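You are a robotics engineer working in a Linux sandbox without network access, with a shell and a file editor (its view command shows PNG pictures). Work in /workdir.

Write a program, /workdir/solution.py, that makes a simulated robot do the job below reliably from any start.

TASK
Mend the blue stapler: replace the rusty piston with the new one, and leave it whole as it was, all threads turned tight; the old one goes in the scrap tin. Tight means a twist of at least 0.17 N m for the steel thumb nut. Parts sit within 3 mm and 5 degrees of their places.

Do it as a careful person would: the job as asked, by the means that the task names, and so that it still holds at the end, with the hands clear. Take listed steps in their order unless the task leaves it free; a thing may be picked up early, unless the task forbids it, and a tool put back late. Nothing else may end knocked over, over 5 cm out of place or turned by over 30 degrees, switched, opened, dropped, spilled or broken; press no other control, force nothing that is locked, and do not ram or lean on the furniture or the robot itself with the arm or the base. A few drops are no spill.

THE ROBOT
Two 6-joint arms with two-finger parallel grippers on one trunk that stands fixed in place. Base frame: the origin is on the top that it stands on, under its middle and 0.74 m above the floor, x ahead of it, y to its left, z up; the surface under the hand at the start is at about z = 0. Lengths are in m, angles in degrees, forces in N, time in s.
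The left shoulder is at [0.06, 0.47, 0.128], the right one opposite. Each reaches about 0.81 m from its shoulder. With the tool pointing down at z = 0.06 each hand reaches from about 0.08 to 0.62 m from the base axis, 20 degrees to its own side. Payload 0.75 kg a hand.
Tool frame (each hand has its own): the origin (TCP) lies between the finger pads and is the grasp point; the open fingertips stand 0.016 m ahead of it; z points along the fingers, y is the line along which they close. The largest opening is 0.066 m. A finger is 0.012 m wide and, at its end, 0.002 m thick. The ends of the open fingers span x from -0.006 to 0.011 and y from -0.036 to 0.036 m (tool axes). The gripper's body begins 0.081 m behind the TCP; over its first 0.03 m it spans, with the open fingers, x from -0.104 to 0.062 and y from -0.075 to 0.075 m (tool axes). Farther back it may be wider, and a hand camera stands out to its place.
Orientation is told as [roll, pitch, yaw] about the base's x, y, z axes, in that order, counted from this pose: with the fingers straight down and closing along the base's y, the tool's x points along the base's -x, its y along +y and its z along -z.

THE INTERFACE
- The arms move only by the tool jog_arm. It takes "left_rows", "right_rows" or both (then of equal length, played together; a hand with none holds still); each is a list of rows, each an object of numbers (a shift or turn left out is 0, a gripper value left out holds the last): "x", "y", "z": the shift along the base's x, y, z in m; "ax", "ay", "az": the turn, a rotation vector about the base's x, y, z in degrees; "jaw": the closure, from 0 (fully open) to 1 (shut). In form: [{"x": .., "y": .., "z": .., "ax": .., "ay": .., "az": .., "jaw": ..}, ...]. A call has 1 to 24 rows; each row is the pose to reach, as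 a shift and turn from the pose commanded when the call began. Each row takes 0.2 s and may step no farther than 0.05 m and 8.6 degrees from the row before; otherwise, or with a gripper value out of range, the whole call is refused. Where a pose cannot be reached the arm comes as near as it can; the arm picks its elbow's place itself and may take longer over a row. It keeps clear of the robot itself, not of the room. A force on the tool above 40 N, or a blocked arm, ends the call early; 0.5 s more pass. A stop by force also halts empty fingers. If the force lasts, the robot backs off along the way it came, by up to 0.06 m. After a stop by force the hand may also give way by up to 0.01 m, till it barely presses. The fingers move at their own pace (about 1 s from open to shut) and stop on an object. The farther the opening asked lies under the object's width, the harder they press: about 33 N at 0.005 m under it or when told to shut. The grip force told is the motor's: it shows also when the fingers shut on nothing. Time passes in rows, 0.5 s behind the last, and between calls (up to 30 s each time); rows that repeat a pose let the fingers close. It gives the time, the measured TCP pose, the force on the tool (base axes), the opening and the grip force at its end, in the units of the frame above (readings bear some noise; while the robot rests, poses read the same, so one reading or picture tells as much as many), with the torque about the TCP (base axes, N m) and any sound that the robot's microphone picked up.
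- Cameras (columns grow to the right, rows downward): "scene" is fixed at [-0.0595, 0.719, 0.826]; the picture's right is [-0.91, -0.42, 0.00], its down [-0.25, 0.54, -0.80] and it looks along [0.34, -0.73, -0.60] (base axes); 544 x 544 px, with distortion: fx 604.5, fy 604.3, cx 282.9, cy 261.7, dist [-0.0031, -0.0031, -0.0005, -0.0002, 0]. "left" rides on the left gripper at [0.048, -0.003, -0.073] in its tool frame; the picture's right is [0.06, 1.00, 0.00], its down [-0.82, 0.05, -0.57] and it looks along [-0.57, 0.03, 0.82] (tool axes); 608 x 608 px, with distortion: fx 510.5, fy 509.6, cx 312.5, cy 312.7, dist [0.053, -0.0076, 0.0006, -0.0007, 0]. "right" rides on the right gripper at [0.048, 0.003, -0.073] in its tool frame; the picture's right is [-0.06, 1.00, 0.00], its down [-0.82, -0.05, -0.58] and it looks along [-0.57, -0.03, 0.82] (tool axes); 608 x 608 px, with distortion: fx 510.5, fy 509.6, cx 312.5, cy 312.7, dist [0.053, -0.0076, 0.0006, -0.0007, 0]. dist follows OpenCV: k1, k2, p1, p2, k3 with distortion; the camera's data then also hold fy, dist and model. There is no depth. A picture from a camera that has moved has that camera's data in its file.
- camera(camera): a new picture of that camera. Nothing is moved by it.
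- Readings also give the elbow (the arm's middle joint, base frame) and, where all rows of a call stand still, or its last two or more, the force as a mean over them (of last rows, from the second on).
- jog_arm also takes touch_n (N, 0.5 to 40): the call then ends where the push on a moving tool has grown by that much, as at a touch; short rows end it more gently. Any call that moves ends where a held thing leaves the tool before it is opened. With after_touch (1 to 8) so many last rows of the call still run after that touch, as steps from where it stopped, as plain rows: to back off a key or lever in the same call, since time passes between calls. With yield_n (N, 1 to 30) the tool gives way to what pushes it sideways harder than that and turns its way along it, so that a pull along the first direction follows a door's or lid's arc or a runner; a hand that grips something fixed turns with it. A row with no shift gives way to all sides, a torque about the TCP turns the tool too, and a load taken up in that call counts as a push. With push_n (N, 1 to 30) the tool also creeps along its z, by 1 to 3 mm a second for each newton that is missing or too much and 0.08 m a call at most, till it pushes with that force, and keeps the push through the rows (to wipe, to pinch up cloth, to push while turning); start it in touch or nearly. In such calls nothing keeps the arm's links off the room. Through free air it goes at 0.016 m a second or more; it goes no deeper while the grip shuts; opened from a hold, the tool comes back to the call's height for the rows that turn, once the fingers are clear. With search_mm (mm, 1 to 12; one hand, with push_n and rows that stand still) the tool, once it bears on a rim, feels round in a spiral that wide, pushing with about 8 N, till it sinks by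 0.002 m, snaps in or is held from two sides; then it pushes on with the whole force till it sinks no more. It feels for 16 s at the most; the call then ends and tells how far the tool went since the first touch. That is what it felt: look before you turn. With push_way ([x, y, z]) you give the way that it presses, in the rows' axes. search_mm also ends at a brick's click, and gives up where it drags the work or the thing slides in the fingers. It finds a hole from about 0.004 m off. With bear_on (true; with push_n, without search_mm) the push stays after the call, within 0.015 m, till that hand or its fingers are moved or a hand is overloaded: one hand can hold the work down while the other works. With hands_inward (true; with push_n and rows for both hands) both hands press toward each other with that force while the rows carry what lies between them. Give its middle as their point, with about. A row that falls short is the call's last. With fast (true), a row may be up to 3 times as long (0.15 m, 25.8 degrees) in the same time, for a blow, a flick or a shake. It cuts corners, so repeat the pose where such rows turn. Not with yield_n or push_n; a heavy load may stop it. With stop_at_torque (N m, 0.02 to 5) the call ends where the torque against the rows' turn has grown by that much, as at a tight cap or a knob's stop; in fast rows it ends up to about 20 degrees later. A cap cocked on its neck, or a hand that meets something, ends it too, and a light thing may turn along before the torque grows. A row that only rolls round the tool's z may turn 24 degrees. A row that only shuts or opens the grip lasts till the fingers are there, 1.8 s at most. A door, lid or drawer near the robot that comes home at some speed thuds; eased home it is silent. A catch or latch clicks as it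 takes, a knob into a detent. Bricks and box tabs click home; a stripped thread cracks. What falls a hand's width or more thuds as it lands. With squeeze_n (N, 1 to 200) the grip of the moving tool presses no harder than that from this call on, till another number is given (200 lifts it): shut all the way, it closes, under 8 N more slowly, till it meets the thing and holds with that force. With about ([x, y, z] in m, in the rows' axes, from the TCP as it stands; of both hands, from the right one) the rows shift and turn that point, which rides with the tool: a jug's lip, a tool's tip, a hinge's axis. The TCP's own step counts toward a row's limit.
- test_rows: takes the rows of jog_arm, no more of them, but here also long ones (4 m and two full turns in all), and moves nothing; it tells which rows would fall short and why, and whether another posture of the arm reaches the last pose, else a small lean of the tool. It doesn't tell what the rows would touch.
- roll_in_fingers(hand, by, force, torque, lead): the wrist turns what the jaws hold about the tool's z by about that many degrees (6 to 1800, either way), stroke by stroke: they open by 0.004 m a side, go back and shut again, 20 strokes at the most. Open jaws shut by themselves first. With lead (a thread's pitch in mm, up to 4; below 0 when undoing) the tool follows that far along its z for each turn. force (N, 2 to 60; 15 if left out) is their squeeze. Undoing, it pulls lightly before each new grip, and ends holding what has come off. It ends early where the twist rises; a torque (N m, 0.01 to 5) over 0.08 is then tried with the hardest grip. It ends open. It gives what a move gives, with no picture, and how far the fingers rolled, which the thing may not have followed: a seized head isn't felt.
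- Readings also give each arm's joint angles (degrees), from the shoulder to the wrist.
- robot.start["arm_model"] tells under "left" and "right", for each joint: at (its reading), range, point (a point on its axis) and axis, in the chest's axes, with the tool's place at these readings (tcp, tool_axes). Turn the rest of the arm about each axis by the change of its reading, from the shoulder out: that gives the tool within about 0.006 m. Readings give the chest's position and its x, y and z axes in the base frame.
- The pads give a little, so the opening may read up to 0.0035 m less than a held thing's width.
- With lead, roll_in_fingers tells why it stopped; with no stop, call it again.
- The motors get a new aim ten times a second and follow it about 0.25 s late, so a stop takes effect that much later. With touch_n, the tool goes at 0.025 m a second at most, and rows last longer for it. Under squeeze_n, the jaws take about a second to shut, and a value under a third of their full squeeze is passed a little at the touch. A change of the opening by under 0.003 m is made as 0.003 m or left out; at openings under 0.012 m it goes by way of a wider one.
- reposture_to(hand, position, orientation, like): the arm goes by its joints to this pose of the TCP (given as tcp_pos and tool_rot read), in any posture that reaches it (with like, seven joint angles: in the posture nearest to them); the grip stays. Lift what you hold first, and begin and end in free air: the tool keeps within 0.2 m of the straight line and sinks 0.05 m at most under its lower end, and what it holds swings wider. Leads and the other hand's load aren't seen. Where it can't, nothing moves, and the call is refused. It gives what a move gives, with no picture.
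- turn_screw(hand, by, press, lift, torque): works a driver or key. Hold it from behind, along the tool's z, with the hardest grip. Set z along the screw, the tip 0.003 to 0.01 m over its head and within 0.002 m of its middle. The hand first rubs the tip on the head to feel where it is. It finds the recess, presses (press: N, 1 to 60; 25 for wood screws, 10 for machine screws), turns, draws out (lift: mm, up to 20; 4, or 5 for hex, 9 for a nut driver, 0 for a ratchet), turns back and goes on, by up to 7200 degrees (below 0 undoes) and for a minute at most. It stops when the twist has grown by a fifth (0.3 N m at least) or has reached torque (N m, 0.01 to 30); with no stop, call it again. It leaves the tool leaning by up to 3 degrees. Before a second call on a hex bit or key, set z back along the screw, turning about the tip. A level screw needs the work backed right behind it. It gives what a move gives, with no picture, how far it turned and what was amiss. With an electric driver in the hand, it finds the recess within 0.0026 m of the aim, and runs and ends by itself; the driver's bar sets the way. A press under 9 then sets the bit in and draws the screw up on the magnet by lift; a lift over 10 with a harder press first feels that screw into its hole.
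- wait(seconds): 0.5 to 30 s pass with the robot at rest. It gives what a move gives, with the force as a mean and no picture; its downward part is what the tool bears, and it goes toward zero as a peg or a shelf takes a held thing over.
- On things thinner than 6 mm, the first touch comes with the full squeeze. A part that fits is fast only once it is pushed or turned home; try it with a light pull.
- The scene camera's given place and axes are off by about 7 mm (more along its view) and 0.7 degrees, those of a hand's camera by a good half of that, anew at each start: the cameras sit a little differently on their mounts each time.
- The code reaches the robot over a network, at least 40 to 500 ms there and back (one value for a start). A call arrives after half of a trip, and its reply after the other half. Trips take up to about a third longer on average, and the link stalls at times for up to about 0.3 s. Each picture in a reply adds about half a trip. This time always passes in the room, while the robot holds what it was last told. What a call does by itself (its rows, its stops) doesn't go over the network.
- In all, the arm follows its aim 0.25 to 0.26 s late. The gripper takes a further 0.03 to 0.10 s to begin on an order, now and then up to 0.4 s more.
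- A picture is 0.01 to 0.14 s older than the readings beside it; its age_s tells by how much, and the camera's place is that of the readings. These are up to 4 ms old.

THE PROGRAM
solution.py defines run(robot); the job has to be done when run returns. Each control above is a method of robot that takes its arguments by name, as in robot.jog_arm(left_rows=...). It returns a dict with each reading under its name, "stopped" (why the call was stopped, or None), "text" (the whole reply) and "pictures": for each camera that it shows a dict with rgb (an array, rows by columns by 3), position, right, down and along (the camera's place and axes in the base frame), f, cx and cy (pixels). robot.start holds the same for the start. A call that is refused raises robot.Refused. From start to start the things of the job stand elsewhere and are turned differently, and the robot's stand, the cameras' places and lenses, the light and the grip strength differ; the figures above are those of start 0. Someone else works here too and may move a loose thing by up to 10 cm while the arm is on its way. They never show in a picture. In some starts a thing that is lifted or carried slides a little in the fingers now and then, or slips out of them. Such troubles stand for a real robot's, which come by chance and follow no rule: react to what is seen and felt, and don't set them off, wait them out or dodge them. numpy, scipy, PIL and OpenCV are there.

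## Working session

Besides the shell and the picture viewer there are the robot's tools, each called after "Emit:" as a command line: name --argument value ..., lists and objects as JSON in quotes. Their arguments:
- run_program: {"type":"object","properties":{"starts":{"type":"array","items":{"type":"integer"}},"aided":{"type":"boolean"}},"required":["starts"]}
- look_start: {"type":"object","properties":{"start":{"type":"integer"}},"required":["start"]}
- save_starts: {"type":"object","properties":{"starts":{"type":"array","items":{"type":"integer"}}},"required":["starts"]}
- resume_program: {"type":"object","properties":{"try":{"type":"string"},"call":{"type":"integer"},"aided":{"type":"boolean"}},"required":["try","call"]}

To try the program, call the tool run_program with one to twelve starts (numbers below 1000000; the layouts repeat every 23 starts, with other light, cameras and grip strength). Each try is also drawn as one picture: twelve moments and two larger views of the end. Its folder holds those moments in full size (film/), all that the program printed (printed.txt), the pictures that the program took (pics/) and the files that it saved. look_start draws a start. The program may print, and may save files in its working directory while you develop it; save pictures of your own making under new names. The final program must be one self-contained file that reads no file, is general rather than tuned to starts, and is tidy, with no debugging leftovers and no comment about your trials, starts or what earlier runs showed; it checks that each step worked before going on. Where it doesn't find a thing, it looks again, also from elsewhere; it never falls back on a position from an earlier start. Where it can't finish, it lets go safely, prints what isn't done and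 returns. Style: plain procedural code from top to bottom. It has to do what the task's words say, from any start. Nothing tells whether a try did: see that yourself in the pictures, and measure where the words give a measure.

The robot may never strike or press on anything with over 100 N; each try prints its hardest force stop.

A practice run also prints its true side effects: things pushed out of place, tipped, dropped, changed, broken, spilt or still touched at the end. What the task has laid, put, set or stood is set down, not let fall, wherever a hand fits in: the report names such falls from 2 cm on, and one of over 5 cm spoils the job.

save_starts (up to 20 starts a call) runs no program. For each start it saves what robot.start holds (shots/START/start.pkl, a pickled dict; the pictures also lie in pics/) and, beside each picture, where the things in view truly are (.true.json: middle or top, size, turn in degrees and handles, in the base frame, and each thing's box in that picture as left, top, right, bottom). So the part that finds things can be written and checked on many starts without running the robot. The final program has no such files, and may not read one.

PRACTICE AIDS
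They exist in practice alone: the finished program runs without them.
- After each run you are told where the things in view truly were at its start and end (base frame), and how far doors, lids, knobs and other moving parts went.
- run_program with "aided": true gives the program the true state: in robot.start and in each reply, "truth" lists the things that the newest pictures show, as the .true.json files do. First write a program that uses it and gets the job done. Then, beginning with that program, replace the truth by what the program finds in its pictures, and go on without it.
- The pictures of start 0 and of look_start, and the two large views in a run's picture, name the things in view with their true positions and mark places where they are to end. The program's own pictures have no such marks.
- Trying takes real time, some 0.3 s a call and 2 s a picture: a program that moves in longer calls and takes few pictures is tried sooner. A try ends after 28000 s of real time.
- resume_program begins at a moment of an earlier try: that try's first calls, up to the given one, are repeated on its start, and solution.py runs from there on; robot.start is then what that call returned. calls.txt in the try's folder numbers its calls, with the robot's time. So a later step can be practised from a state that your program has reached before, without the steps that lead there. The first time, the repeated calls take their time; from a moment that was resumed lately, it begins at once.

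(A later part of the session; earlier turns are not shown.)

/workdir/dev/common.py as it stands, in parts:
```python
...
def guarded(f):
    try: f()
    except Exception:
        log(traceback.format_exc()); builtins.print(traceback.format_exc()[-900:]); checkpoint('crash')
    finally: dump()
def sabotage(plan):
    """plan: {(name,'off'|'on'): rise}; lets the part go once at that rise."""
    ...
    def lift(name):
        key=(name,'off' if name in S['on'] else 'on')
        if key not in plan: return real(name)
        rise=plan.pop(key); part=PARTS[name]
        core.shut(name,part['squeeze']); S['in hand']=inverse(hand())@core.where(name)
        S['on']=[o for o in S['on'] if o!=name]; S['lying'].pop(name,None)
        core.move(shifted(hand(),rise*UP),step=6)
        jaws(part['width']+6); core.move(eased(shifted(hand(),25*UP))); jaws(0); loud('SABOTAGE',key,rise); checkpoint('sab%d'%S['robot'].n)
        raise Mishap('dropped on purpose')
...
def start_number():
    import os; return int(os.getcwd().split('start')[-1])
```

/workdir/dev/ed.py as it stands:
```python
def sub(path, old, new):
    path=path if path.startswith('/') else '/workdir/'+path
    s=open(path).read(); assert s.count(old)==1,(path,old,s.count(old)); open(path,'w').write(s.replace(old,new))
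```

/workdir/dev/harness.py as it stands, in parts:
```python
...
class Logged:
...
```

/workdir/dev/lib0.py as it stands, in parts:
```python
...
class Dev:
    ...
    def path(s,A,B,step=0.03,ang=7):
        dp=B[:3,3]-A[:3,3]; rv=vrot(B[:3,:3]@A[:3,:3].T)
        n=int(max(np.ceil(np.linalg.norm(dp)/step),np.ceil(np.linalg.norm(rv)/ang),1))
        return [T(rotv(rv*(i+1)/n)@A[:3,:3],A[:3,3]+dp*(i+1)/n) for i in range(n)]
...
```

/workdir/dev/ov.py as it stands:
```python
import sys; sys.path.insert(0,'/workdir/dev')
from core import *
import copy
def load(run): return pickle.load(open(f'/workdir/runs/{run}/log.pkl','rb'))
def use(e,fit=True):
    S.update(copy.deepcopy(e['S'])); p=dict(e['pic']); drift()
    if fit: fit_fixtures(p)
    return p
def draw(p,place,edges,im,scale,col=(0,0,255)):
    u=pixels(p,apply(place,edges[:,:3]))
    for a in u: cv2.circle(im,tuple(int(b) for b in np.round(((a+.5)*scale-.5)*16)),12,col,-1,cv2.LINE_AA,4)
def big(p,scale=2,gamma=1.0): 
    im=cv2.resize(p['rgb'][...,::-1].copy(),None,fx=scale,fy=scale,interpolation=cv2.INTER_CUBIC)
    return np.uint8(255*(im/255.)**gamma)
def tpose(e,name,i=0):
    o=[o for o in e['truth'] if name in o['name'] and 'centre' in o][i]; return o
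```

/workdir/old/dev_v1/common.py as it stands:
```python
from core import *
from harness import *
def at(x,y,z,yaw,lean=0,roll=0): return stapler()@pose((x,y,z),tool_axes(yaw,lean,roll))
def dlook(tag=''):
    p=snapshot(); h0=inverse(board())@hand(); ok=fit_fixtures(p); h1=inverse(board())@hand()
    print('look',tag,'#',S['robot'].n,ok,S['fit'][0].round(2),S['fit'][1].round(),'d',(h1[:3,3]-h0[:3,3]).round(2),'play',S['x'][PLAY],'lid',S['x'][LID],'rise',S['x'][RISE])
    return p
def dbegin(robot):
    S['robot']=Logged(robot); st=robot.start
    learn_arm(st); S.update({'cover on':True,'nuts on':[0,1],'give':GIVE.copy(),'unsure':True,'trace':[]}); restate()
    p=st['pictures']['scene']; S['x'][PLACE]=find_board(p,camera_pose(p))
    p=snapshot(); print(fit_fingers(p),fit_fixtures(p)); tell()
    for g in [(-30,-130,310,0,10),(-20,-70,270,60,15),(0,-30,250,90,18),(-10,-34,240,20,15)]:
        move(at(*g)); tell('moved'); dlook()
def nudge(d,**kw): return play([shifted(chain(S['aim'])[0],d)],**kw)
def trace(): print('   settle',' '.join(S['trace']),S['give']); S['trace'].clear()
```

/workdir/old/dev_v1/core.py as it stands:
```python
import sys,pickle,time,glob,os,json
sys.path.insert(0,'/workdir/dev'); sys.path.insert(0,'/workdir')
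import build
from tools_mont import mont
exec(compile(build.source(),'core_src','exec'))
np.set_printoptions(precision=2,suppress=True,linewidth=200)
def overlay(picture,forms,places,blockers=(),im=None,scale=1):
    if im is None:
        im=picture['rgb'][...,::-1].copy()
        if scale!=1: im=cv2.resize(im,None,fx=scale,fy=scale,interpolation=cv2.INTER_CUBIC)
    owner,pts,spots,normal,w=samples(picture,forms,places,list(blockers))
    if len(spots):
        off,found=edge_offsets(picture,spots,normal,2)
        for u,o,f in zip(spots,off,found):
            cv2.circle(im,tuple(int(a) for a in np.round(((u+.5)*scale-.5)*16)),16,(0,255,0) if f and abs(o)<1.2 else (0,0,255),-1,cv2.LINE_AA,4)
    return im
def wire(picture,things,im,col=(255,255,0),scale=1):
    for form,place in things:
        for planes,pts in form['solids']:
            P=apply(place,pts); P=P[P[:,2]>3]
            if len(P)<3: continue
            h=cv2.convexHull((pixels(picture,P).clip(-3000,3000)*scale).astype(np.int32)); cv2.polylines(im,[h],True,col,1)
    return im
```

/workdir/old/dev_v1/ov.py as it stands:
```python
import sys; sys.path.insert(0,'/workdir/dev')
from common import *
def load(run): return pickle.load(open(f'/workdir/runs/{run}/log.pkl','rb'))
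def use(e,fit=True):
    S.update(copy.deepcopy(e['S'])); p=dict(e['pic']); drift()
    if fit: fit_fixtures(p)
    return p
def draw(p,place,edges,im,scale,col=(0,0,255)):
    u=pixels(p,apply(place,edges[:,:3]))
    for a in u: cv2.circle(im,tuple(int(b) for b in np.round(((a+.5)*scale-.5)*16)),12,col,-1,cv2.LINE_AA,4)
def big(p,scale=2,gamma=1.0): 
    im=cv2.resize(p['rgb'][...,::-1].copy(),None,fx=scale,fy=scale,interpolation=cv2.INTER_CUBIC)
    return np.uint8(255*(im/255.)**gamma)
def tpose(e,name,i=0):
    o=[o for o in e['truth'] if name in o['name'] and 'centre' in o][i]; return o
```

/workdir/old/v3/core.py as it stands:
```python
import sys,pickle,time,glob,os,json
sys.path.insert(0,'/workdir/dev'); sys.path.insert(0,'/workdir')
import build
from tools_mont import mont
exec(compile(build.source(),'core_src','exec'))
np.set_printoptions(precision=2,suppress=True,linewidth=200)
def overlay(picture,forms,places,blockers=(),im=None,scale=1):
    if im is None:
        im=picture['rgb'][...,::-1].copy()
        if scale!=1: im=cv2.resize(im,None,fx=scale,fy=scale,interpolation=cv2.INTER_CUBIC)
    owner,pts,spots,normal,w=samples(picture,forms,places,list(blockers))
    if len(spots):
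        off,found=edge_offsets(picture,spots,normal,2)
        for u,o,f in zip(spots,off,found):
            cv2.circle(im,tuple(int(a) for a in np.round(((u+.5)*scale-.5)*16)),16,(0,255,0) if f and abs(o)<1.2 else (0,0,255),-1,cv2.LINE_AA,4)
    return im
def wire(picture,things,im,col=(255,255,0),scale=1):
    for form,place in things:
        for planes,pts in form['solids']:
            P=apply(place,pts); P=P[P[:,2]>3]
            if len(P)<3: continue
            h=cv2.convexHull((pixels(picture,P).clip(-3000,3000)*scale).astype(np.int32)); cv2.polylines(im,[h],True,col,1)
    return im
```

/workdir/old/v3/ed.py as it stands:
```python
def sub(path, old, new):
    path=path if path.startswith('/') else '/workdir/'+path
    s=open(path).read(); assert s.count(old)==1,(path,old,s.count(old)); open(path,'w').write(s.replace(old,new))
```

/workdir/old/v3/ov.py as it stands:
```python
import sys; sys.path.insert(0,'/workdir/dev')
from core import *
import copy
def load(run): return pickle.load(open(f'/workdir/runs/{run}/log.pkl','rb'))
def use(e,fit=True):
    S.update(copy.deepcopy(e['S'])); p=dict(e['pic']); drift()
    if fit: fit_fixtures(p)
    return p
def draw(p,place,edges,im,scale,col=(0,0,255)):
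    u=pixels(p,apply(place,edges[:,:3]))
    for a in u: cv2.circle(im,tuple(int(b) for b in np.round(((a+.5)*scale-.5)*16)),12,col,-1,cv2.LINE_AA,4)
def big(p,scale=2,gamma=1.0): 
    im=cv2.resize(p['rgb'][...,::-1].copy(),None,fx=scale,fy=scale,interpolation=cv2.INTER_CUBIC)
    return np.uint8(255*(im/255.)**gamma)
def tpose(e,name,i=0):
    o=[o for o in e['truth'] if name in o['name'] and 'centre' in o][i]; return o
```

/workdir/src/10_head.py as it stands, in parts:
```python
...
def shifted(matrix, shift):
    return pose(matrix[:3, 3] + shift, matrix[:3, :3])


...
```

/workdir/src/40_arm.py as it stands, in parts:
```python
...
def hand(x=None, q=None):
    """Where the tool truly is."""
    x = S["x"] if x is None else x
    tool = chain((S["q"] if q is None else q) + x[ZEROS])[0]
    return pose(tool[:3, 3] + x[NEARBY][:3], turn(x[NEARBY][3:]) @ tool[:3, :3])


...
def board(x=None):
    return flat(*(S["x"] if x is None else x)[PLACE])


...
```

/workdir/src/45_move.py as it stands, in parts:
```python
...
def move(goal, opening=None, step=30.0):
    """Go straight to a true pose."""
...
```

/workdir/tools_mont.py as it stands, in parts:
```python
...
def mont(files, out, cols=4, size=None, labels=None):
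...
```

```bash
cd /workdir; for s in 117 118 119 120; do echo "== $s"; grep -A22 "SABOTAGE" runs/034_start$s/trace.txt | grep "SABOT\|in_seat\|finds\|odd_grip\|> park\|> scrap" | cut -c1-190; done
```

```text
== 117
#206 t333   SABOTAGE ('valve', 'off') 35
#210 t337    in_seat valve True tips [ -0.6   0.7 223.1] lean [0.4 0.6] w 65.9 F [1.4, 2.0, 0.0]
#220 t348   > park valve
#244 t382   SABOTAGE ('old piston', 'off') 50
#248 t387    in_seat old piston True tips [  0.6   0.2 225.5] lean [0.1 2.5] w 65.9 F [3.3, 7.0, 3.3]
#258 t399   > scrap 
#294 t454   SABOTAGE ('new piston', 'on') 50
#299 t459     finds new piston [  39. -259.    0.] 150 4 board [  41.8 -257.4   18.5] tilt 2 axis -94 base-mid [ 363. -288.   61.]; board [  43.1 -244.5   21.5] tilt 16 axis -95 base-mid [ 3
#302 t468     finds new piston [  42. -259.   73.] 24 7 board [  42.8 -257.5   19.1] tilt 2 axis -114 base-mid [ 363. -289.   61.]; board [  43.7 -256.5   20.3] tilt 4 axis -120 base-mid [ 3
#369 t563   SABOTAGE ('cover', 'on') 45
#374 t569     finds cover [-120.   22.    0.] 150 1 board [-120.5   18.9   12. ] tilt 0 axis 78 base-mid [201. -10.  24.];
#378 t577     finds cover [-121.   19.   24.] 24 2 board [-120.5   19.    11.9] tilt 0 axis 71 base-mid [201. -10.  24.]; board [-120.6   19.    11.9] tilt 0 axis 73 base-mid [201. -10.  24.
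== 118
#194 t335   SABOTAGE ('cover', 'off') 48
#198 t339    in_seat cover True tips [ -1.5  -0.6 229.9] lean [0.8 1.3] w 66.0 F [0.2, -0.6, 1.3]
#211 t355   > park cover
#259 t424   SABOTAGE ('old piston', 'off') 30
#263 t429    in_seat old piston True tips [ -0.6  -0.8 230.4] lean [0.4 3.3] w 65.8 F [-4.2, -6.2, -3.5]
#273 t443   > scrap 
#310 t503   SABOTAGE ('new piston', 'on') 30
#315 t509     finds new piston [  40. -261.    0.] 150 4 board [  41.4 -255.9   19. ] tilt 2 axis -106 base-mid [ 364. -285.   61.]; board [  41.2 -250.1   20.7] tilt 9 axis -94 base-mid [ 3
#318 t518     finds new piston [  41. -258.   74.] 24 8 board [  42.  -256.5   19.7] tilt 2 axis -120 base-mid [ 364. -286.   62.]; board [  43.2 -254.3   20.2] tilt 5 axis -120 base-mid [ 3
#362 t587   SABOTAGE ('valve', 'on') 45
#367 t594     finds valve [-115. -171.    0.] 150 6 board [-116.6 -173.3   12. ] tilt 0 axis 89 base-mid [ 206. -201.   21.]; board [-144.6 -288.    35.1] tilt 90 axis -0 base-mid [ 188. -31
#371 t605     finds valve [-117. -173.   20.] 24 2 board [-116.4 -173.2   11.9] tilt 0 axis 72 base-mid [ 206. -201.   21.]; board [-116.4 -173.1   11.8] tilt 0 axis 72 base-mid [ 206. -201.
#455 t722   SABOTAGE ('far nut', 'on') 50
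#460 t729     finds far nut [-119.  -67.    0.] 150 4 board [-119.8  -69.6   12. ] tilt 0 axis 96 base-mid [202. -98.  19.]; board [ -1.1  45.8 185.9] tilt 23 axis 80 base-mid [321.  22. 193
#464 t739     finds far nut [-120.  -70.   19.] 24 2 board [-119.7  -69.8   12. ] tilt 0 axis 83 base-mid [203. -98.  19.]; board [-119.7  -69.8   11.9] tilt 0 axis 93 base-mid [203. -98.  1
== 119
#91 t153   SABOTAGE ('near nut', 'off') 28
#95 t157    in_seat near nut True tips [  0.3 -33.4 222.2] lean [-0.1 -0.5] w 66.0 F [4.6, 7.7, 3.7]
#303 t468   SABOTAGE ('old piston', 'off') 75
#307 t471    in_seat old piston True tips [ -1.    0.4 228.5] lean [0.2 2.8] w 66.0 F [-0.9, -2.6, -0.9]
#317 t484   > scrap 
#549 t808   SABOTAGE ('near nut', 'on') 50
#554 t814     finds near nut [-120. -122.    0.] 150 4 board [-120.  -123.5   12. ] tilt 0 axis 82 base-mid [ 199. -152.   19.]; board [-120.1 -123.6   12. ] tilt 0 axis 76 base-mid [ 199. -
#558 t825     finds near nut [-120. -123.   19.] 24 2 board [-119.9 -123.2   12. ] tilt 0 axis 134 base-mid [ 199. -152.   19.]; board [-119.9 -123.3   12. ] tilt 0 axis 91 base-mid [ 199. -
== 120
#163 t292   SABOTAGE ('far nut', 'off') 28
#167 t296    in_seat far nut False tips [ -0.4  33.8 227.4] lean [3.8 6.9] w 66.0 F [-0.7, -0.7, -0.1]
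#170 t299     finds far nut [-1. 31.  0.] 150 2 board [ -3.9  25.  193.5] tilt 90 axis -113 base-mid [313. -15. 193.]; board [-10.9   8.2 193.6] tilt 90 axis 67 base-mid [313. -17. 194.];
#173 t306     finds far nut [ -7.  18. 193.] 24 4 board [ -4.1  25.  193.5] tilt 90 axis -112 base-mid [313. -15. 193.]; board [ -3.8  24.8 193.5] tilt 90 axis -113 base-mid [313. -16. 194.]
#173 t306    > odd_grip far nut
#173 t306    < odd_grip far nut  tips [-21.1 -21.  263.6] lean [1.8 4.9] w 66.0 F [4.1, 6.5, 4.1]
#240 t405   SABOTAGE ('valve', 'off') 50
#244 t409    in_seat valve True tips [  0.3   0.7 223.1] lean [ 0. -0.] w 66.0 F [1.0, 1.9, 0.2]
#254 t422   > park valve
#317 t523   SABOTAGE ('new piston', 'on') 70
#322 t528     finds new piston [  37. -259.    0.] 150 4 board [  40.2 -256.6   19.1] tilt 2 axis -100 base-mid [ 357. -292.   61.]; board [  39.9 -254.5   20.9] tilt 5 axis -93 base-mid [ 3
#325 t538     finds new piston [  40. -259.   74.] 24 7 board [  41.6 -255.9   19.4] tilt 4 axis -120 base-mid [ 357. -292.   61.]; board [  40.7 -256.7   19.3] tilt 2 axis -112 base-mid [ 3
```

```bash
cd /workdir; python3 - <<'E'
import sys; sys.path.insert(0,'dev')
from ed import sub
sub('dev/common.py','''        core.move(shifted(hand(),rise*UP),step=6)
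''','''        for way in ([(0,0,rise)] if np.isscalar(rise) else rise): core.move(shifted(hand(),board()[:3,:3]@way),step=10)
''')
E
cat > solution.py <<'E'
import sys; sys.path.insert(0,'/workdir/dev')
from common import *
PLANS={121:{('new piston','on'):[(0,0,55),(-35,0,0),(0,0,-20)],('old piston','off'):[(0,0,80),(-100,0,0),(-15,90,-120)]},
       122:{('new piston','on'):[(0,0,55),(45,0,0),(0,0,-20)],('old piston','off'):[(0,0,80),(-10,0,0)]},
       123:{('new piston','on'):[(0,0,55),(-10,8,0)],('valve','off'):[(0,0,40),(-14,0,0)]},
       124:{('new piston','on'):[(0,0,55),(5,-12,0)],('cover','off'):[(0,0,46),(-6,3,0)]}}
def run(robot):
    sabotage(PLANS[start_number()])
    core.STEPS[:]=core.STEPS[:7]
    guarded(lambda: core.run(Logged(robot)))
E
```

```text
(no output)
```

Emit:
run_program --starts '[121,122,123,124]' --aided true

```text
start 121: the program ran to its end; ended at 679 s after 371 calls; force stops 0; side effects: none; picture: runs/035_start121/film.png
truly, at the start (base frame, m): new piston middle [0.36, -0.289, 0.062], turned -90.0 degrees; stapler head cover middle [0.32, -0.03, 0.169], turned -90.0 degrees; steel thumb nut middle [0.32, 0.004, 0.188], turned -90.0 degrees; steel thumb nut middle [0.32, -0.064, 0.188], turned -90.0 degrees; scrap tin top [0.225, -0.315, 0.016], turned -90.0 degrees; clamped air stapler middle [0.32, -0.099, 0.103], turned -90.0 degrees; scrap tin middle [0.225, -0.315, 0.025], turned -90.0 degrees; service board middle [0.3, -0.08, 0.031], turned -90.0 degrees; seat foam middle [0.48, 0.6, 0.032]; bare seat pad middle [0.48, 0.6, 0.008], turned -94.0 degrees; stapler leaflet middle [0.595, -0.096, 0.133], turned -94.0 degrees
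truly, at the end (base frame, m): new piston middle [0.324, -0.292, 0.054], turned -91.0 degrees; head valve middle [0.201, -0.204, 0.022], turned -90.0 degrees; stapler head cover middle [0.201, -0.01, 0.024], turned -90.0 degrees; steel thumb nut middle [0.201, -0.1, 0.019], turned 117.0 degrees; steel thumb nut middle [0.201, -0.149, 0.019], turned 88.0 degrees; rusty piston middle [0.271, 0.062, 0.03], turned -106.0 degrees; scrap tin top [0.225, -0.315, 0.016], turned -90.0 degrees; clamped air stapler middle [0.32, -0.099, 0.103], turned -90.0 degrees; scrap tin middle [0.225, -0.315, 0.025], turned -90.0 degrees; service board middle [0.3, -0.08, 0.031], turned -90.0 degrees; seat foam middle [0.48, 0.6, 0.032]; bare seat pad middle [0.48, 0.6, 0.008], turned -94.0 degrees; stapler leaflet middle [0.595, -0.096, 0.133], turned -94.0 degrees
#231 SABOTAGE ('old piston', 'off') [(0, 0, 80), (-100, 0, 0), (-15, 90, -120)]
#231 Mishap: dropped on purpose.
#253 Mishap: the fingers missed the old piston.
#268 Mishap: the old piston did not come along.
#278 Giving up: the old piston lies where the hand cannot take it.
#294 SABOTAGE ('new piston', 'on') [(0, 0, 55), (-35, 0, 0), (0, 0, -20)]
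#294 Mishap: dropped on purpose.
#362 Mishap: a place is out of reach.
#363 Mishap: a place is out of reach.
#364 Mishap: a place is out of reach.
#365 Mishap: a place is out of reach.
#366 Mishap: a place is out of reach.
#367 Mishap: a place is out of reach.
#368 Mishap: a place is out of reach.
#371 Not done: take off the old piston.
#371 Not done: put on the new piston.

start 122: the program ran to its end; ended at 940 s after 442 calls; force stops 0; side effects: as worn was dropped, not set down; picture: runs/035_start122/film.png
truly, at the start (base frame, m): new piston middle [0.36, -0.289, 0.062], turned -90.0 degrees; stapler head cover middle [0.32, -0.03, 0.169], turned -90.0 degrees; steel thumb nut middle [0.32, 0.004, 0.188], turned -90.0 degrees; steel thumb nut middle [0.32, -0.064, 0.188], turned -90.0 degrees; scrap tin top [0.225, -0.315, 0.016], turned -90.0 degrees; scrap tin middle [0.225, -0.315, 0.025], turned -90.0 degrees; clamped air stapler middle [0.32, -0.099, 0.103], turned -90.0 degrees; seat foam middle [0.48, 0.6, 0.032]; service board middle [0.3, -0.08, 0.031], turned -90.0 degrees; bare seat pad middle [0.48, 0.6, 0.008], turned -94.0 degrees; pliers middle [0.504, 0.313, 0.008], turned 2.0 degrees; staple strip middle [0.567, -0.347, 0.009], turned -78.0 degrees; staple strip middle [0.527, -0.459, 0.005], turned -92.0 degrees; staple strip middle [0.575, -0.372, 0.009], turned -81.0 degrees; staple box middle [0.571, -0.373, 0.014], turned -80.0 degrees; stapler leaflet middle [0.591, -0.079, 0.133], turned -86.0 degrees
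truly, at the end (base frame, m): new piston middle [0.403, -0.29, 0.054], turned -91.0 degrees; head valve middle [0.201, -0.204, 0.022], turned -91.0 degrees; stapler head cover middle [0.201, -0.009, 0.024], turned -90.0 degrees; steel thumb nut middle [0.201, -0.1, 0.019], turned 106.0 degrees; steel thumb nut middle [0.201, -0.149, 0.019], turned 89.0 degrees; rusty piston middle [0.24, -0.038, 0.038], turned 85.0 degrees; scrap tin top [0.225, -0.315, 0.016], turned -90.0 degrees; scrap tin middle [0.225, -0.315, 0.025], turned -90.0 degrees; clamped air stapler middle [0.32, -0.099, 0.103], turned -90.0 degrees; seat foam middle [0.48, 0.6, 0.032]; service board middle [0.3, -0.08, 0.031], turned -90.0 degrees; bare seat pad middle [0.48, 0.6, 0.008], turned -94.0 degrees; pliers middle [0.504, 0.313, 0.008], turned 2.0 degrees; staple strip middle [0.567, -0.347, 0.009], turned -78.0 degrees; staple strip middle [0.527, -0.459, 0.005], turned -92.0 degrees; stapler leaflet middle [0.591, -0.079, 0.133], turned -86.0 degrees
#238 SABOTAGE ('old piston', 'off') [(0, 0, 80), (-10, 0, 0)]
#238 Mishap: dropped on purpose.
#249 Giving up: the old piston lies where the hand cannot take it.
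#264 SABOTAGE ('new piston', 'on') [(0, 0, 55), (45, 0, 0), (0, 0, -20)]
#264 Mishap: dropped on purpose.
#289 Mishap: the new piston is not where it was.
#325 Mishap: the new piston is not where it was.
#343 Mishap: the new piston is not where it was.
#366 Mishap: the new piston is not where it was.
#391 Mishap: the new piston is not where it was.
#413 Mishap: the new piston is not where it was.
#439 Mishap: the new piston is not where it was.
#442 Not done: take off the old piston.
#442 Not done: put on the new piston.

start 123: the program ran to its end; ended at 1038 s after 503 calls; force stops 0; side effects: none; picture: runs/035_start123/film.png
truly, at the start (base frame, m): new piston middle [0.36, -0.289, 0.062], turned -90.0 degrees; stapler head cover middle [0.32, -0.03, 0.169], turned -90.0 degrees; steel thumb nut middle [0.32, 0.004, 0.188], turned -90.0 degrees; steel thumb nut middle [0.32, -0.064, 0.188], turned -90.0 degrees; scrap tin top [0.225, -0.315, 0.016], turned -90.0 degrees; scrap tin middle [0.225, -0.315, 0.025], turned -90.0 degrees; clamped air stapler middle [0.32, -0.099, 0.103], turned -90.0 degrees; seat foam middle [0.48, 0.6, 0.032]; bare seat pad middle [0.48, 0.6, 0.008], turned -94.0 degrees; service board middle [0.3, -0.08, 0.031], turned -90.0 degrees; staple strip middle [0.555, -0.359, 0.009], turned -82.0 degrees; staple box middle [0.557, -0.385, 0.014], turned -84.0 degrees; staple strip middle [0.561, -0.384, 0.009], turned -85.0 degrees; stapler leaflet middle [0.576, -0.095, 0.133], turned -86.0 degrees
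truly, at the end (base frame, m): new piston middle [0.349, -0.282, 0.104], turned -90.0 degrees; head valve middle [0.201, -0.204, 0.022], turned 7.0 degrees; stapler head cover middle [0.201, -0.009, 0.024], turned -90.0 degrees; steel thumb nut middle [0.201, -0.098, 0.019], turned 106.0 degrees; steel thumb nut middle [0.198, -0.15, 0.019], turned 84.0 degrees; rusty piston middle [0.225, -0.305, 0.034], turned 60.0 degrees; scrap tin top [0.225, -0.315, 0.016], turned -90.0 degrees; scrap tin middle [0.225, -0.315, 0.025], turned -90.0 degrees; clamped air stapler middle [0.32, -0.099, 0.103], turned -90.0 degrees; seat foam middle [0.48, 0.6, 0.032]; bare seat pad middle [0.48, 0.6, 0.008], turned -94.0 degrees; service board middle [0.3, -0.08, 0.031], turned -90.0 degrees; staple strip middle [0.555, -0.359, 0.009], turned -82.0 degrees
#220 SABOTAGE ('valve', 'off') [(0, 0, 40), (-14, 0, 0)]
#220 Mishap: dropped on purpose.
#316 SABOTAGE ('new piston', 'on') [(0, 0, 55), (-10, 8, 0)]
#316 Mishap: dropped on purpose.
#501 Giving up: the new piston was not found.
#503 Not done: put on the new piston.

start 124: the program ran to its end; ended at 798 s after 382 calls; force stops 0; side effects: none; picture: runs/035_start124/film.png
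truly, at the start (base frame, m): new piston middle [0.36, -0.289, 0.062], turned -90.0 degrees; stapler head cover middle [0.32, -0.03, 0.169], turned -90.0 degrees; steel thumb nut middle [0.32, 0.004, 0.188], turned -90.0 degrees; steel thumb nut middle [0.32, -0.064, 0.188], turned -90.0 degrees; scrap tin top [0.225, -0.315, 0.016], turned -90.0 degrees; clamped air stapler middle [0.32, -0.099, 0.103], turned -90.0 degrees; scrap tin middle [0.225, -0.315, 0.025], turned -90.0 degrees; service board middle [0.3, -0.08, 0.031], turned -90.0 degrees; seat foam middle [0.48, 0.6, 0.032]; bare seat pad middle [0.48, 0.6, 0.008], turned -94.0 degrees; stapler leaflet middle [0.586, -0.12, 0.133], turned -90.0 degrees
truly, at the end (base frame, m): new piston middle [0.36, -0.289, 0.062], turned -90.0 degrees; head valve middle [0.32, -0.031, 0.16], turned -90.0 degrees; stapler head cover middle [0.242, -0.056, 0.032], turned -98.0 degrees; steel thumb nut middle [0.2, -0.099, 0.019], turned 138.0 degrees; steel thumb nut middle [0.201, -0.149, 0.019], turned 91.0 degrees; rusty piston middle [0.319, -0.031, 0.132], turned -90.0 degrees; scrap tin top [0.225, -0.315, 0.016], turned -90.0 degrees; clamped air stapler middle [0.319, -0.1, 0.103], turned -90.0 degrees; scrap tin middle [0.225, -0.315, 0.025], turned -90.0 degrees; service board middle [0.3, -0.08, 0.031], turned -90.0 degrees; seat foam middle [0.48, 0.6, 0.032]; bare seat pad middle [0.48, 0.6, 0.008], turned -94.0 degrees; stapler leaflet middle [0.586, -0.12, 0.133], turned -90.0 degrees
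#192 SABOTAGE ('cover', 'off') [(0, 0, 46), (-6, 3, 0)]
#192 Mishap: dropped on purpose.
#379 Giving up: the cover was not found.
#382 Not done: take off the cover.
#382 Not done: take off the valve.
#382 Not done: take off the old piston.
#382 Not done: put on the new piston.
```

```bash
cd /workdir; for s in 121 122 123 124; do echo "== $s"; grep -A400 "SABOTAGE" runs/035_start$s/trace.txt | grep "SABOT\|in_seat\|finds.*[1-9] board\|> park\|> scrap\|Mish\|Giv\|shut\|held\|still" | cut -c1-200 | head -42; done
```

```text
== 121
#231 t374   SABOTAGE ('old piston', 'off') [(0, 0, 80), (-100, 0, 0), (-15, 90, -120)]
#231 t374   Mishap: dropped on purpose.
#236 t380     finds old piston [-116.   92.    0.] 150 1 board [-93.1  94.2  43.6] tilt 108 axis -2 base-mid [276.  61.  28.];
#240 t390     finds old piston [-41.  92.  27.] 24 2 board [-92.9  94.4  43.7] tilt 108 axis -2 base-mid [276.  61.  28.]; board [-93.   93.8  43.7] tilt 108 axis -2 base-mid [276.  61.  28.];
#246 t402     still old piston True [-0.4  0.2  0.2 -0.   0.1 -1.1] 0.84/91 board [-93.2  95.9  44. ] tilt 108 axis -4 base-mid [275.  62.  29.]
#249 t405     still old piston True [ 0.9 -0.1  0.4  0.   0.3 -2.1] 0.59/75 [-0.7 -2.1 -0.3 -1.9  3.1 -6.3] 0.74/76 board [-91.6 101.9  47. ] tilt 111 axis -11 base-mid [275.  63.  30.]
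#253 t410   Mishap: the fingers missed the old piston.
#259 t420     still old piston True [-3.3 -2.9 -0.  -0.   0.  -4.4] 0.71/100 board [-93.7 104.1  47.1] tilt 111 axis -15 base-mid [273.  62.  30.]
#262 t423     still old piston True [-1.3 -1.5 -0.6 -0.1 -0.2 -6. ] 0.92/79 board [-93.  109.2  46.2] tilt 111 axis -21 base-mid [272.  64.  29.]
#265 t427     shut old piston 200  tips [-26.2  84.7  16.6] lean [21.7 -9.3] w 10.1 F [-1.4, -2.8, 2.3]
#268 t431     held old piston [  3.3   0.5  -6.8   0.2 -12.3   0.5] 0.83/96 foot [-100.7  114.1   84.8] tilt [ 52.9 -20.2] yaw -110.5 w 10.1 F [-1.9, -5.4, -1.5]
#268 t431   Mishap: the old piston did not come along.
#274 t440     finds old piston [-25.  85.   0.] 150 2 board [-87.8 104.3  43.6] tilt 108 axis -19 base-mid [278.  60.  28.]; board [-199.2  236.7   43.6] tilt 108 axis 3 base-mid [169. 208.  28.];
#278 t451     finds old piston [-39.  88.  27.] 24 4 board [-88.2 103.7  43.7] tilt 108 axis -18 base-mid [278.  60.  28.]; board [-88.  104.3  43.7] tilt 108 axis -18 base-mid [278.  60.  28.];
#278 t451   Giving up: the old piston lies where the hand cannot take it.
#283 t464    still new piston True [ 0.1  0.3 -0.1 -0.1  0.2  0.5] 0.76/64 board [  41.  -256.4   19.7] tilt 2 axis -114 base-mid [ 369. -289.   62.]
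#286 t467    still new piston True [ 0.   0.1 -0.1 -0.1  0.2  0.5] 0.75/80 board [  40.8 -256.4   19.6] tilt 2 axis -111 base-mid [ 369. -289.   62.]
#288 t470   shut new piston 200  tips [  39.9 -257.7   93. ] lean [ 0.9 19.7] w 10.6 F [-1.3, -0.2, -0.3]
#294 t478   SABOTAGE ('new piston', 'on') [(0, 0, 55), (-35, 0, 0), (0, 0, -20)]
#294 t478   Mishap: dropped on purpose.
#317 t546     finds new piston [ 100. -380.    0.] 150 8 board [ 169.6 -402.4   65.7] tilt 108 axis -89 base-mid [ 499. -474.   51.]; board [ 165.7 -407.    80.3] tilt 108 axis -88 base-mid [ 496. -47
#344 t612     finds new piston [-220. -260.    0.] 150 2 board [ -98.7 -329.4   47.5] tilt 108 axis -180 base-mid [ 189. -361.   32.]; board [ -98.7 -302.5   47.5] tilt 108 axis -180 base-mid [ 189. -
#360 t652     finds new piston [-220. -380.    0.] 150 4 board [-368.8 -432.2   31.5] tilt 108 axis -18 base-mid [  -2. -476.   16.]; board [-368.7 -432.1   31.6] tilt 108 axis -19 base-mid [  -2. -47
#362 t661     finds new piston [-319. -448.   15.] 24 2 board [-369.  -432.8   31.5] tilt 108 axis -18 base-mid [  -2. -477.   16.]; board [-364.3 -418.3   31.5] tilt 108 axis -18 base-mid [   2. -462
#362 t661   Mishap: a place is out of reach.
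#363 t666   Mishap: a place is out of reach.
#364 t668   Mishap: a place is out of reach.
#365 t669   Mishap: a place is out of reach.
#366 t670   Mishap: a place is out of reach.
#367 t672   Mishap: a place is out of reach.
#368 t673   Mishap: a place is out of reach.
== 122
#238 t459   SABOTAGE ('old piston', 'off') [(0, 0, 80), (-10, 0, 0)]
#238 t459   Mishap: dropped on purpose.
#242 t463    in_seat old piston False tips [  0.    1.6 221.4] lean [-0.2  1.3] w 65.7 F [-0.3, 1.2, 2.3]
#245 t467     finds old piston [-10.   2.   0.] 150 3 board [-122.4   -2.3   43.6] tilt 108 axis -6 base-mid [238. -40.  28.]; board [-122.2   -1.7   43.7] tilt 108 axis -7 base-mid [239. -40.  28.];
#249 t480     finds old piston [-71.  -8.  27.] 24 1 board [-118.8    0.2   43.7] tilt 108 axis -6 base-mid [242. -37.  28.];
#249 t480   Giving up: the old piston lies where the hand cannot take it.
#254 t493    still new piston True [ 0.1  0.2 -0.1 -0.1  0.2  0.5] 0.77/65 board [  41.1 -256.7   19.9] tilt 2 axis -118 base-mid [ 360. -291.   62.]
#257 t497    still new piston True [ 0.  -0.  -0.1 -0.1  0.2  0.6] 0.77/81 board [  40.9 -256.9   19.8] tilt 2 axis -113 base-mid [ 360. -291.   62.]
#258 t500   shut new piston 200  tips [  39.  -257.8   92.4] lean [ 1.1 19.8] w 10.5 F [0.1, 1.7, 4.3]
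#264 t511   SABOTAGE ('new piston', 'on') [(0, 0, 55), (45, 0, 0), (0, 0, -20)]
#264 t511   Mishap: dropped on purpose.
#269 t518     finds new piston [  81. -260.    0.] 150 1 board [ 206.1 -361.5   75. ] tilt 108 axis -169 base-mid [ 486. -403.   60.];
#277 t539     finds new piston [ 100. -260.    0.] 150 6 board [ 219.2 -377.4   87.6] tilt 108 axis -169 base-mid [ 499. -419.   72.]; board [ 217.9 -370.6   87.6] tilt 108 axis -170 base-mid [ 498. -
#281 t551     finds new piston [ 168. -387.   71.] 24 1 board [ 217.1 -369.9   88.5] tilt 108 axis -169 base-mid [ 497. -412.   73.];
#286 t564     still new piston True [ 3.   8.4  0.1  0.   0.1 -5.2] 0.66/49 board [ 221.  -367.7   88.5] tilt 108 axis -175 base-mid [ 500. -405.   74.]
#289 t568     still new piston False [-0.9  3.2  0.1 -0.  -0.   1.9] 0.48/69 [ 0.5 -1.4 -2.3 -1.4  6.4  2.6] 0.54/66 
#289 t568   Mishap: the new piston is not where it was.
#298 t588     finds new piston [ 100. -380.    0.] 150 3 board [ 174.3 -401.8   80.4] tilt 108 axis -91 base-mid [ 492. -476.   65.]; board [ 207.4 -379.    80.3] tilt 108 axis -171 base-mid [ 487. -4
#316 t630     finds new piston [ 100. -260.    0.] 150 5 board [ 217.2 -365.1   87.6] tilt 108 axis -169 base-mid [ 497. -407.   72.]; board [ 218.8 -373.5   87.6] tilt 108 axis -169 base-mid [ 498. -
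#320 t641     finds new piston [ 166. -375.   71.] 24 3 board [ 218.3 -383.7   89.9] tilt 108 axis -170 base-mid [ 498. -425.   75.]; board [ 216.7 -360.3   82.8] tilt 108 axis -170 base-mid [ 496. -4
#325 t654     still new piston False [ 2.7  2.8  0.1  0.  -0.   2.2] 0.39/56 [-3.3  1.4 -3.6 -2.   5.8  2.8] 0.58/62 
#325 t654   Mishap: the new piston is not where it was.
#331 t664     finds new piston [ 131. -405.    0.] 150 3 board [ 221.6 -378.9   83.1] tilt 108 axis -169 base-mid [ 501. -421.   68.]; board [ 217.3 -232.4  207. ] tilt 108 axis -91 base-mid [ 536. -3
#335 t676     finds new piston [ 171. -389.   66.] 24 2 board [ 218.8 -361.9   81.8] tilt 108 axis -168 base-mid [ 498. -404.   67.]; board [ 217.5 -367.6   88.8] tilt 108 axis -169 base-mid [ 497. -4
#340 t689     still new piston True [ 9.8  5.9  0.1  0.   0.  -5. ] 0.52/44 [-1.5  4.7  3.3  3.9 -7.  -7.3] 0.71/57 board [ 215.1 -367.4   93.8] tilt 115 axis -177 base-mid [ 496. -403.   74.]
#343 t693     still new piston False [-2.7  4.2  0.  -0.  -0.1  3.1] 0.37/61 [ 0.7  2.6 -8.7 -0.4  1.9  0.6] 0.52/67 
#343 t693   Mishap: the new piston is not where it was.
#352 t714     finds new piston [ 100. -380.    0.] 150 2 board [ 174.4 -401.4   80.4] tilt 108 axis -91 base-mid [ 493. -475.   65.]; board [ 210.5 -364.6   65.7] tilt 108 axis -170 base-mid [ 490. -4
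#361 t736     finds new piston [ 159. -374.   49.] 24 1 board [ 208.6 -373.7   77. ] tilt 108 axis -170 base-mid [ 488. -415.   62.];
#366 t749     still new piston False [-3.   1.9 -0.1 -0.   0.  -0. ] 0.51/58 [ 7.   0.3  5.5  0.8  2.5 -3.8] 0.53/63 
#366 t749   Mishap: the new piston is not where it was.
#381 t791     finds new piston [ 100. -260.    0.] 150 5 board [ 218.1 -369.1   87.6] tilt 108 axis -169 base-mid [ 498. -411.   72.]; board [ 219.6 -377.2   87.6] tilt 108 axis -169 base-mid [ 499. -
#385 t802     finds new piston [ 167. -379.   71.] 24 3 board [ 219.6 -393.9   92.7] tilt 108 axis -169 base-mid [ 499. -436.   77.]; board [ 216.9 -365.2   85.7] tilt 108 axis -170 base-mid [ 496. -4
#391 t815     still new piston False [ 0.9  2.1 -0.   0.  -0.  -1.8] 0.46/57 [ 1.2  2.6 -4.5  2.  -4.1 -3.6] 0.46/59 
#391 t815   Mishap: the new piston is not where it was.
#400 t835     finds new piston [ 100. -380.    0.] 150 1 board [ 210.3 -364.4   65.7] tilt 108 axis -170 base-mid [ 490. -406.   50.];
#404 t847     finds new piston [ 159. -373.   49.] 24 1 board [ 210.5 -370.6   69.4] tilt 108 axis -170 base-mid [ 490. -412.   54.];
#410 t861     still new piston True [ 4.8  0.6  0.1  0.   0.1 -4.7] 0.42/64 [-1.2  4.3  5.7  0.1 10.6 -6.1] 0.64/57 board [ 213.1 -373.7   62.2] tilt 98 axis -176 base-mid [ 491. -410.   56.]
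#413 t866     still new piston False [ 9.6 -1.9  0.2  0.  -0.1  2.5] 0.50/69 [ 5.8 -4.2  1.9 -1.2  5.   6.7] 0.52/67 
#413 t866   Mishap: the new piston is not where it was.
#422 t886     finds new piston [ 100. -380.    0.] 150 1 board [  81.5 -187.3   43.6] tilt 108 axis -89 base-mid [ 402. -261.   28.];
#430 t908     finds new piston [ 100. -260.    0.] 150 6 board [ 219.3 -377.4   87.6] tilt 108 axis -169 base-mid [ 499. -419.   72.]; board [ 217.3 -366.4   87.6] tilt 108 axis -169 base-mid [ 497. -
== 123
#220 t339   SABOTAGE ('valve', 'off') [(0, 0, 40), (-14, 0, 0)]
#220 t339   Mishap: dropped on purpose.
#224 t343    in_seat valve False tips [  0.   -0.4 227.4] lean [0.  0.1] w 66.0 F [-3.4, -6.1, -3.5]
#236 t369     finds valve [-113.  -20.    0.] 150 1 board [ -88.9 -120.8   12. ] tilt 0 axis 80 base-mid [ 234. -153.   21.];
#240 t380     finds valve [ -89. -121.   20.] 24 1 board [ -89.  -120.9   11.9] tilt 0 axis 65 base-mid [ 234. -153.   21.];
#245 t391     still valve True [ 0.1  0.   0.  -0.1  0.   0. ] 1.00/77 board [ -88.9 -120.9   11.9] tilt 0 axis 68 base-mid [ 234. -153.   21.]
#248 t394     still valve True [-0.1 -0.1  0.2  0.   0.  -0. ] 0.96/95 board [ -89.  -121.    12.1] tilt 0 axis 62 base-mid [ 234. -153.   22.]
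#251 t398     shut valve 20  tips [ -85.6 -119.5   22.2] lean [4.3 2.6] w 36.9 F [0.7, -0.8, 1.2]
#254 t402     held valve [ 0.3 -0.2 -0.4  0.1  0.1 -0.1] 0.96/88 foot [ -89.3 -121.5   32.5] tilt [0.1 0.3] yaw -59.5 w 36.9 F [0.4, -0.5, -2.5]
#254 t402    > park valve
#259 t410     held valve [-0.6 -0.1  0.9 -0.2 -0.4  0. ] 0.89/88 foot [-119.1 -174.6   31.6] tilt [-0.1 -0.3] yaw -0.1 w 36.9 F [-0.1, -0.9, 2.1]
#264 t416     still valve True [ 0.3 -0.4 -0.2 -0.2  0.   0. ] 0.89/86 board [-119.6 -174.2   11.8] tilt 0 axis 88 base-mid [ 203. -206.   21.]
#275 t431    shut old piston 200  tips [  0.5   1.9 159. ] lean [-0.   1.7] w 10.5 F [-1.2, -1.5, 0.7]
#278 t436    held old piston [-0.2 -0.5  0.4  0.   0.3 -0.1] 0.84/53 foot [  1.2  -0.5 169.2] tilt [-0.3 -0. ] yaw -0.0 w 10.5 F [-3.9, -5.9, -4.4]
#278 t436   > scrap 
#283 t443    held old piston [ 0.6  0.  -0.4 -0.1  2.1  0. ] 0.76/55 foot [ -93.9 -324.1   84.1] tilt [-0.3 31.5] yaw -0.1 w 10.5 F [0.0, 0.2, 1.7]
#283 t443    still tin True [-0.2  0.1  0.2 -0.2  0.   0.2] 0.99/66 board [ -95.2 -285.    12.3] tilt 0 axis 136 base-mid [ 228. -317.   24.]
#295 t459     finds old piston [ -96. -244.    0.] 150 3 board [ -82.8 -314.2   47.9] tilt 108 axis 106 base-mid [ 229. -307.   33.]; board [-100.2 -227.1   47.8] tilt 108 axis -83 base-mid [ 228. -29
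#299 t469     finds old piston [ -97. -264.   31.] 24 4 board [ -92.8 -316.    47.9] tilt 108 axis 93 base-mid [ 228. -307.   33.]; board [ -45.2 -286.3   47.9] tilt 108 axis -171 base-mid [ 238. -326
#304 t479    still new piston True [ 0.2  0.1 -0.  -0.1  0.1  0. ] 0.79/65 board [  40.5 -257.3   20.2] tilt 2 axis -106 base-mid [ 363. -290.   62.]
#307 t482    still new piston True [-0.   0.  -0.1 -0.2  0.  -0.1] 0.81/80 board [  40.4 -257.5   20.1] tilt 2 axis -107 base-mid [ 363. -290.   62.]
#311 t487   shut new piston 200  tips [  40.3 -258.    92.6] lean [ 0.7 19.3] w 10.5 F [-1.6, 0.1, 0.7]
#316 t494   SABOTAGE ('new piston', 'on') [(0, 0, 55), (-10, 8, 0)]
#316 t494   Mishap: dropped on purpose.
#333 t538     finds new piston [  -7. -380.    0.] 150 1 board [-172.8 -287.8   47.9] tilt 108 axis 0 base-mid [ 191. -320.   33.];
#347 t580     finds new piston [ 100. -380.    0.] 150 1 board [ 208.5 -263.7   58.4] tilt 108 axis -176 base-mid [ 491. -299.   43.];
#367 t641     finds new piston [-220. -260.    0.] 150 2 board [ -66.4 -315.2   47.9] tilt 108 axis 174 base-mid [ 216. -343.   33.]; board [ -66.7 -317.8   47.9] tilt 108 axis 178 base-mid [ 216. -34
#380 t680     finds new piston [-220. -380.    0.] 150 1 board [-103.4 -184.3   47.7] tilt 108 axis -91 base-mid [ 219. -257.   33.];
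#433 t840     finds new piston [-113. -260.    0.] 150 2 board [ -66.3 -317.7   47.9] tilt 108 axis 175 base-mid [ 216. -346.   33.]; board [ -66.2 -318.3   47.9] tilt 108 axis 174 base-mid [ 217. -34
#440 t858     finds new piston [ 100. -380.    0.] 150 2 board [ 175.4 -315.9   87.6] tilt 108 axis -84 base-mid [ 503. -388.   72.]; board [ 167.7 -289.5   65.7] tilt 108 axis -89 base-mid [ 492. -36
#456 t894     finds new piston [-113. -380.    0.] 150 1 board [ -65.8 -321.5   47.9] tilt 108 axis 179 base-mid [ 217. -352.   33.];
#473 t952     finds new piston [-220. -380.    0.] 150 1 board [-169.4 -392.7   43.6] tilt 108 axis 88 base-mid [ 156. -384.   28.];
#501 t1032   Giving up: the new piston was not found.
== 124
#192 t321   SABOTAGE ('cover', 'off') [(0, 0, 46), (-6, 3, 0)]
#192 t321   Mishap: dropped on purpose.
#196 t325    in_seat cover False tips [ -1.8   0.8 223.8] lean [ 0. -0.] w 66.0 F [3.5, 5.6, 3.3]
#199 t328     finds cover [-10.   4.   0.] 150 1 board [-80.8 -23.4  12. ] tilt 0 axis -58 base-mid [245. -57.  24.];
#216 t365     finds cover [100. -20.   0.] 150 1 board [ 180.1 -125.3   56. ] tilt 0 axis -165 base-mid [ 506. -161.   68.];
#233 t404     finds cover [-113. -140.    0.] 150 6 board [  3.7   3.8 163.2] tilt 25 axis 86 base-mid [331. -26. 174.]; board [ 10.1  -7.9 168.3] tilt 25 axis 86 base-mid [337. -37. 179.];
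#241 t425     finds cover [ 100. -140.    0.] 150 1 board [ 180.7 -246.3   56. ] tilt 0 axis -178 base-mid [ 505. -282.   68.];
#296 t586     finds cover [ -7. -20.   0.] 150 2 board [-80.2 -22.6  12. ] tilt 0 axis 168 base-mid [246. -56.  24.]; board [-80.2 -22.8  12. ] tilt 0 axis 180 base-mid [246. -57.  24.];
#349 t728     finds cover [ 100. -260.    0.] 150 1 board [ 173.9 -361.5   48.8] tilt 0 axis -47 base-mid [ 497. -397.   61.];
#362 t755     finds cover [  -7. -380.    0.] 150 1 board [ -96.  -348.7   36.1] tilt 0 axis -111 base-mid [ 228. -382.   48.];
#373 t780     finds cover [ 100. -380.    0.] 150 2 board [ 173.6 -388.9   48.7] tilt 0 axis -80 base-mid [ 497. -425.   61.]; board [ 174.2 -390.8   56. ] tilt 0 axis 159 base-mid [ 498. -427.   68.]
#379 t792   Giving up: the cover was not found.
```

```bash
cd /workdir; cat > tmp/c.py <<'E'
import sys; sys.path.insert(0,'/workdir/dev')
from ov import *
ims=[];labs=[]
for run,ns in (('035_start121',(240,246,249,268,299)),('035_start122',(249,269,281)),('035_start123',(321,)),('035_start124',(199,203,300))):
    L=load(run)
    for n in ns:
        e=min(L,key=lambda e:abs(e['n']-n)); ims.append(e['pic']['rgb'][...,::-1].copy()); labs.append('%s #%d'%(run[-3:],e['n']))
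mont(ims,'tmp/a.png',4,420,labs)
E
python3 tmp/c.py
```

```text
(no output)
```

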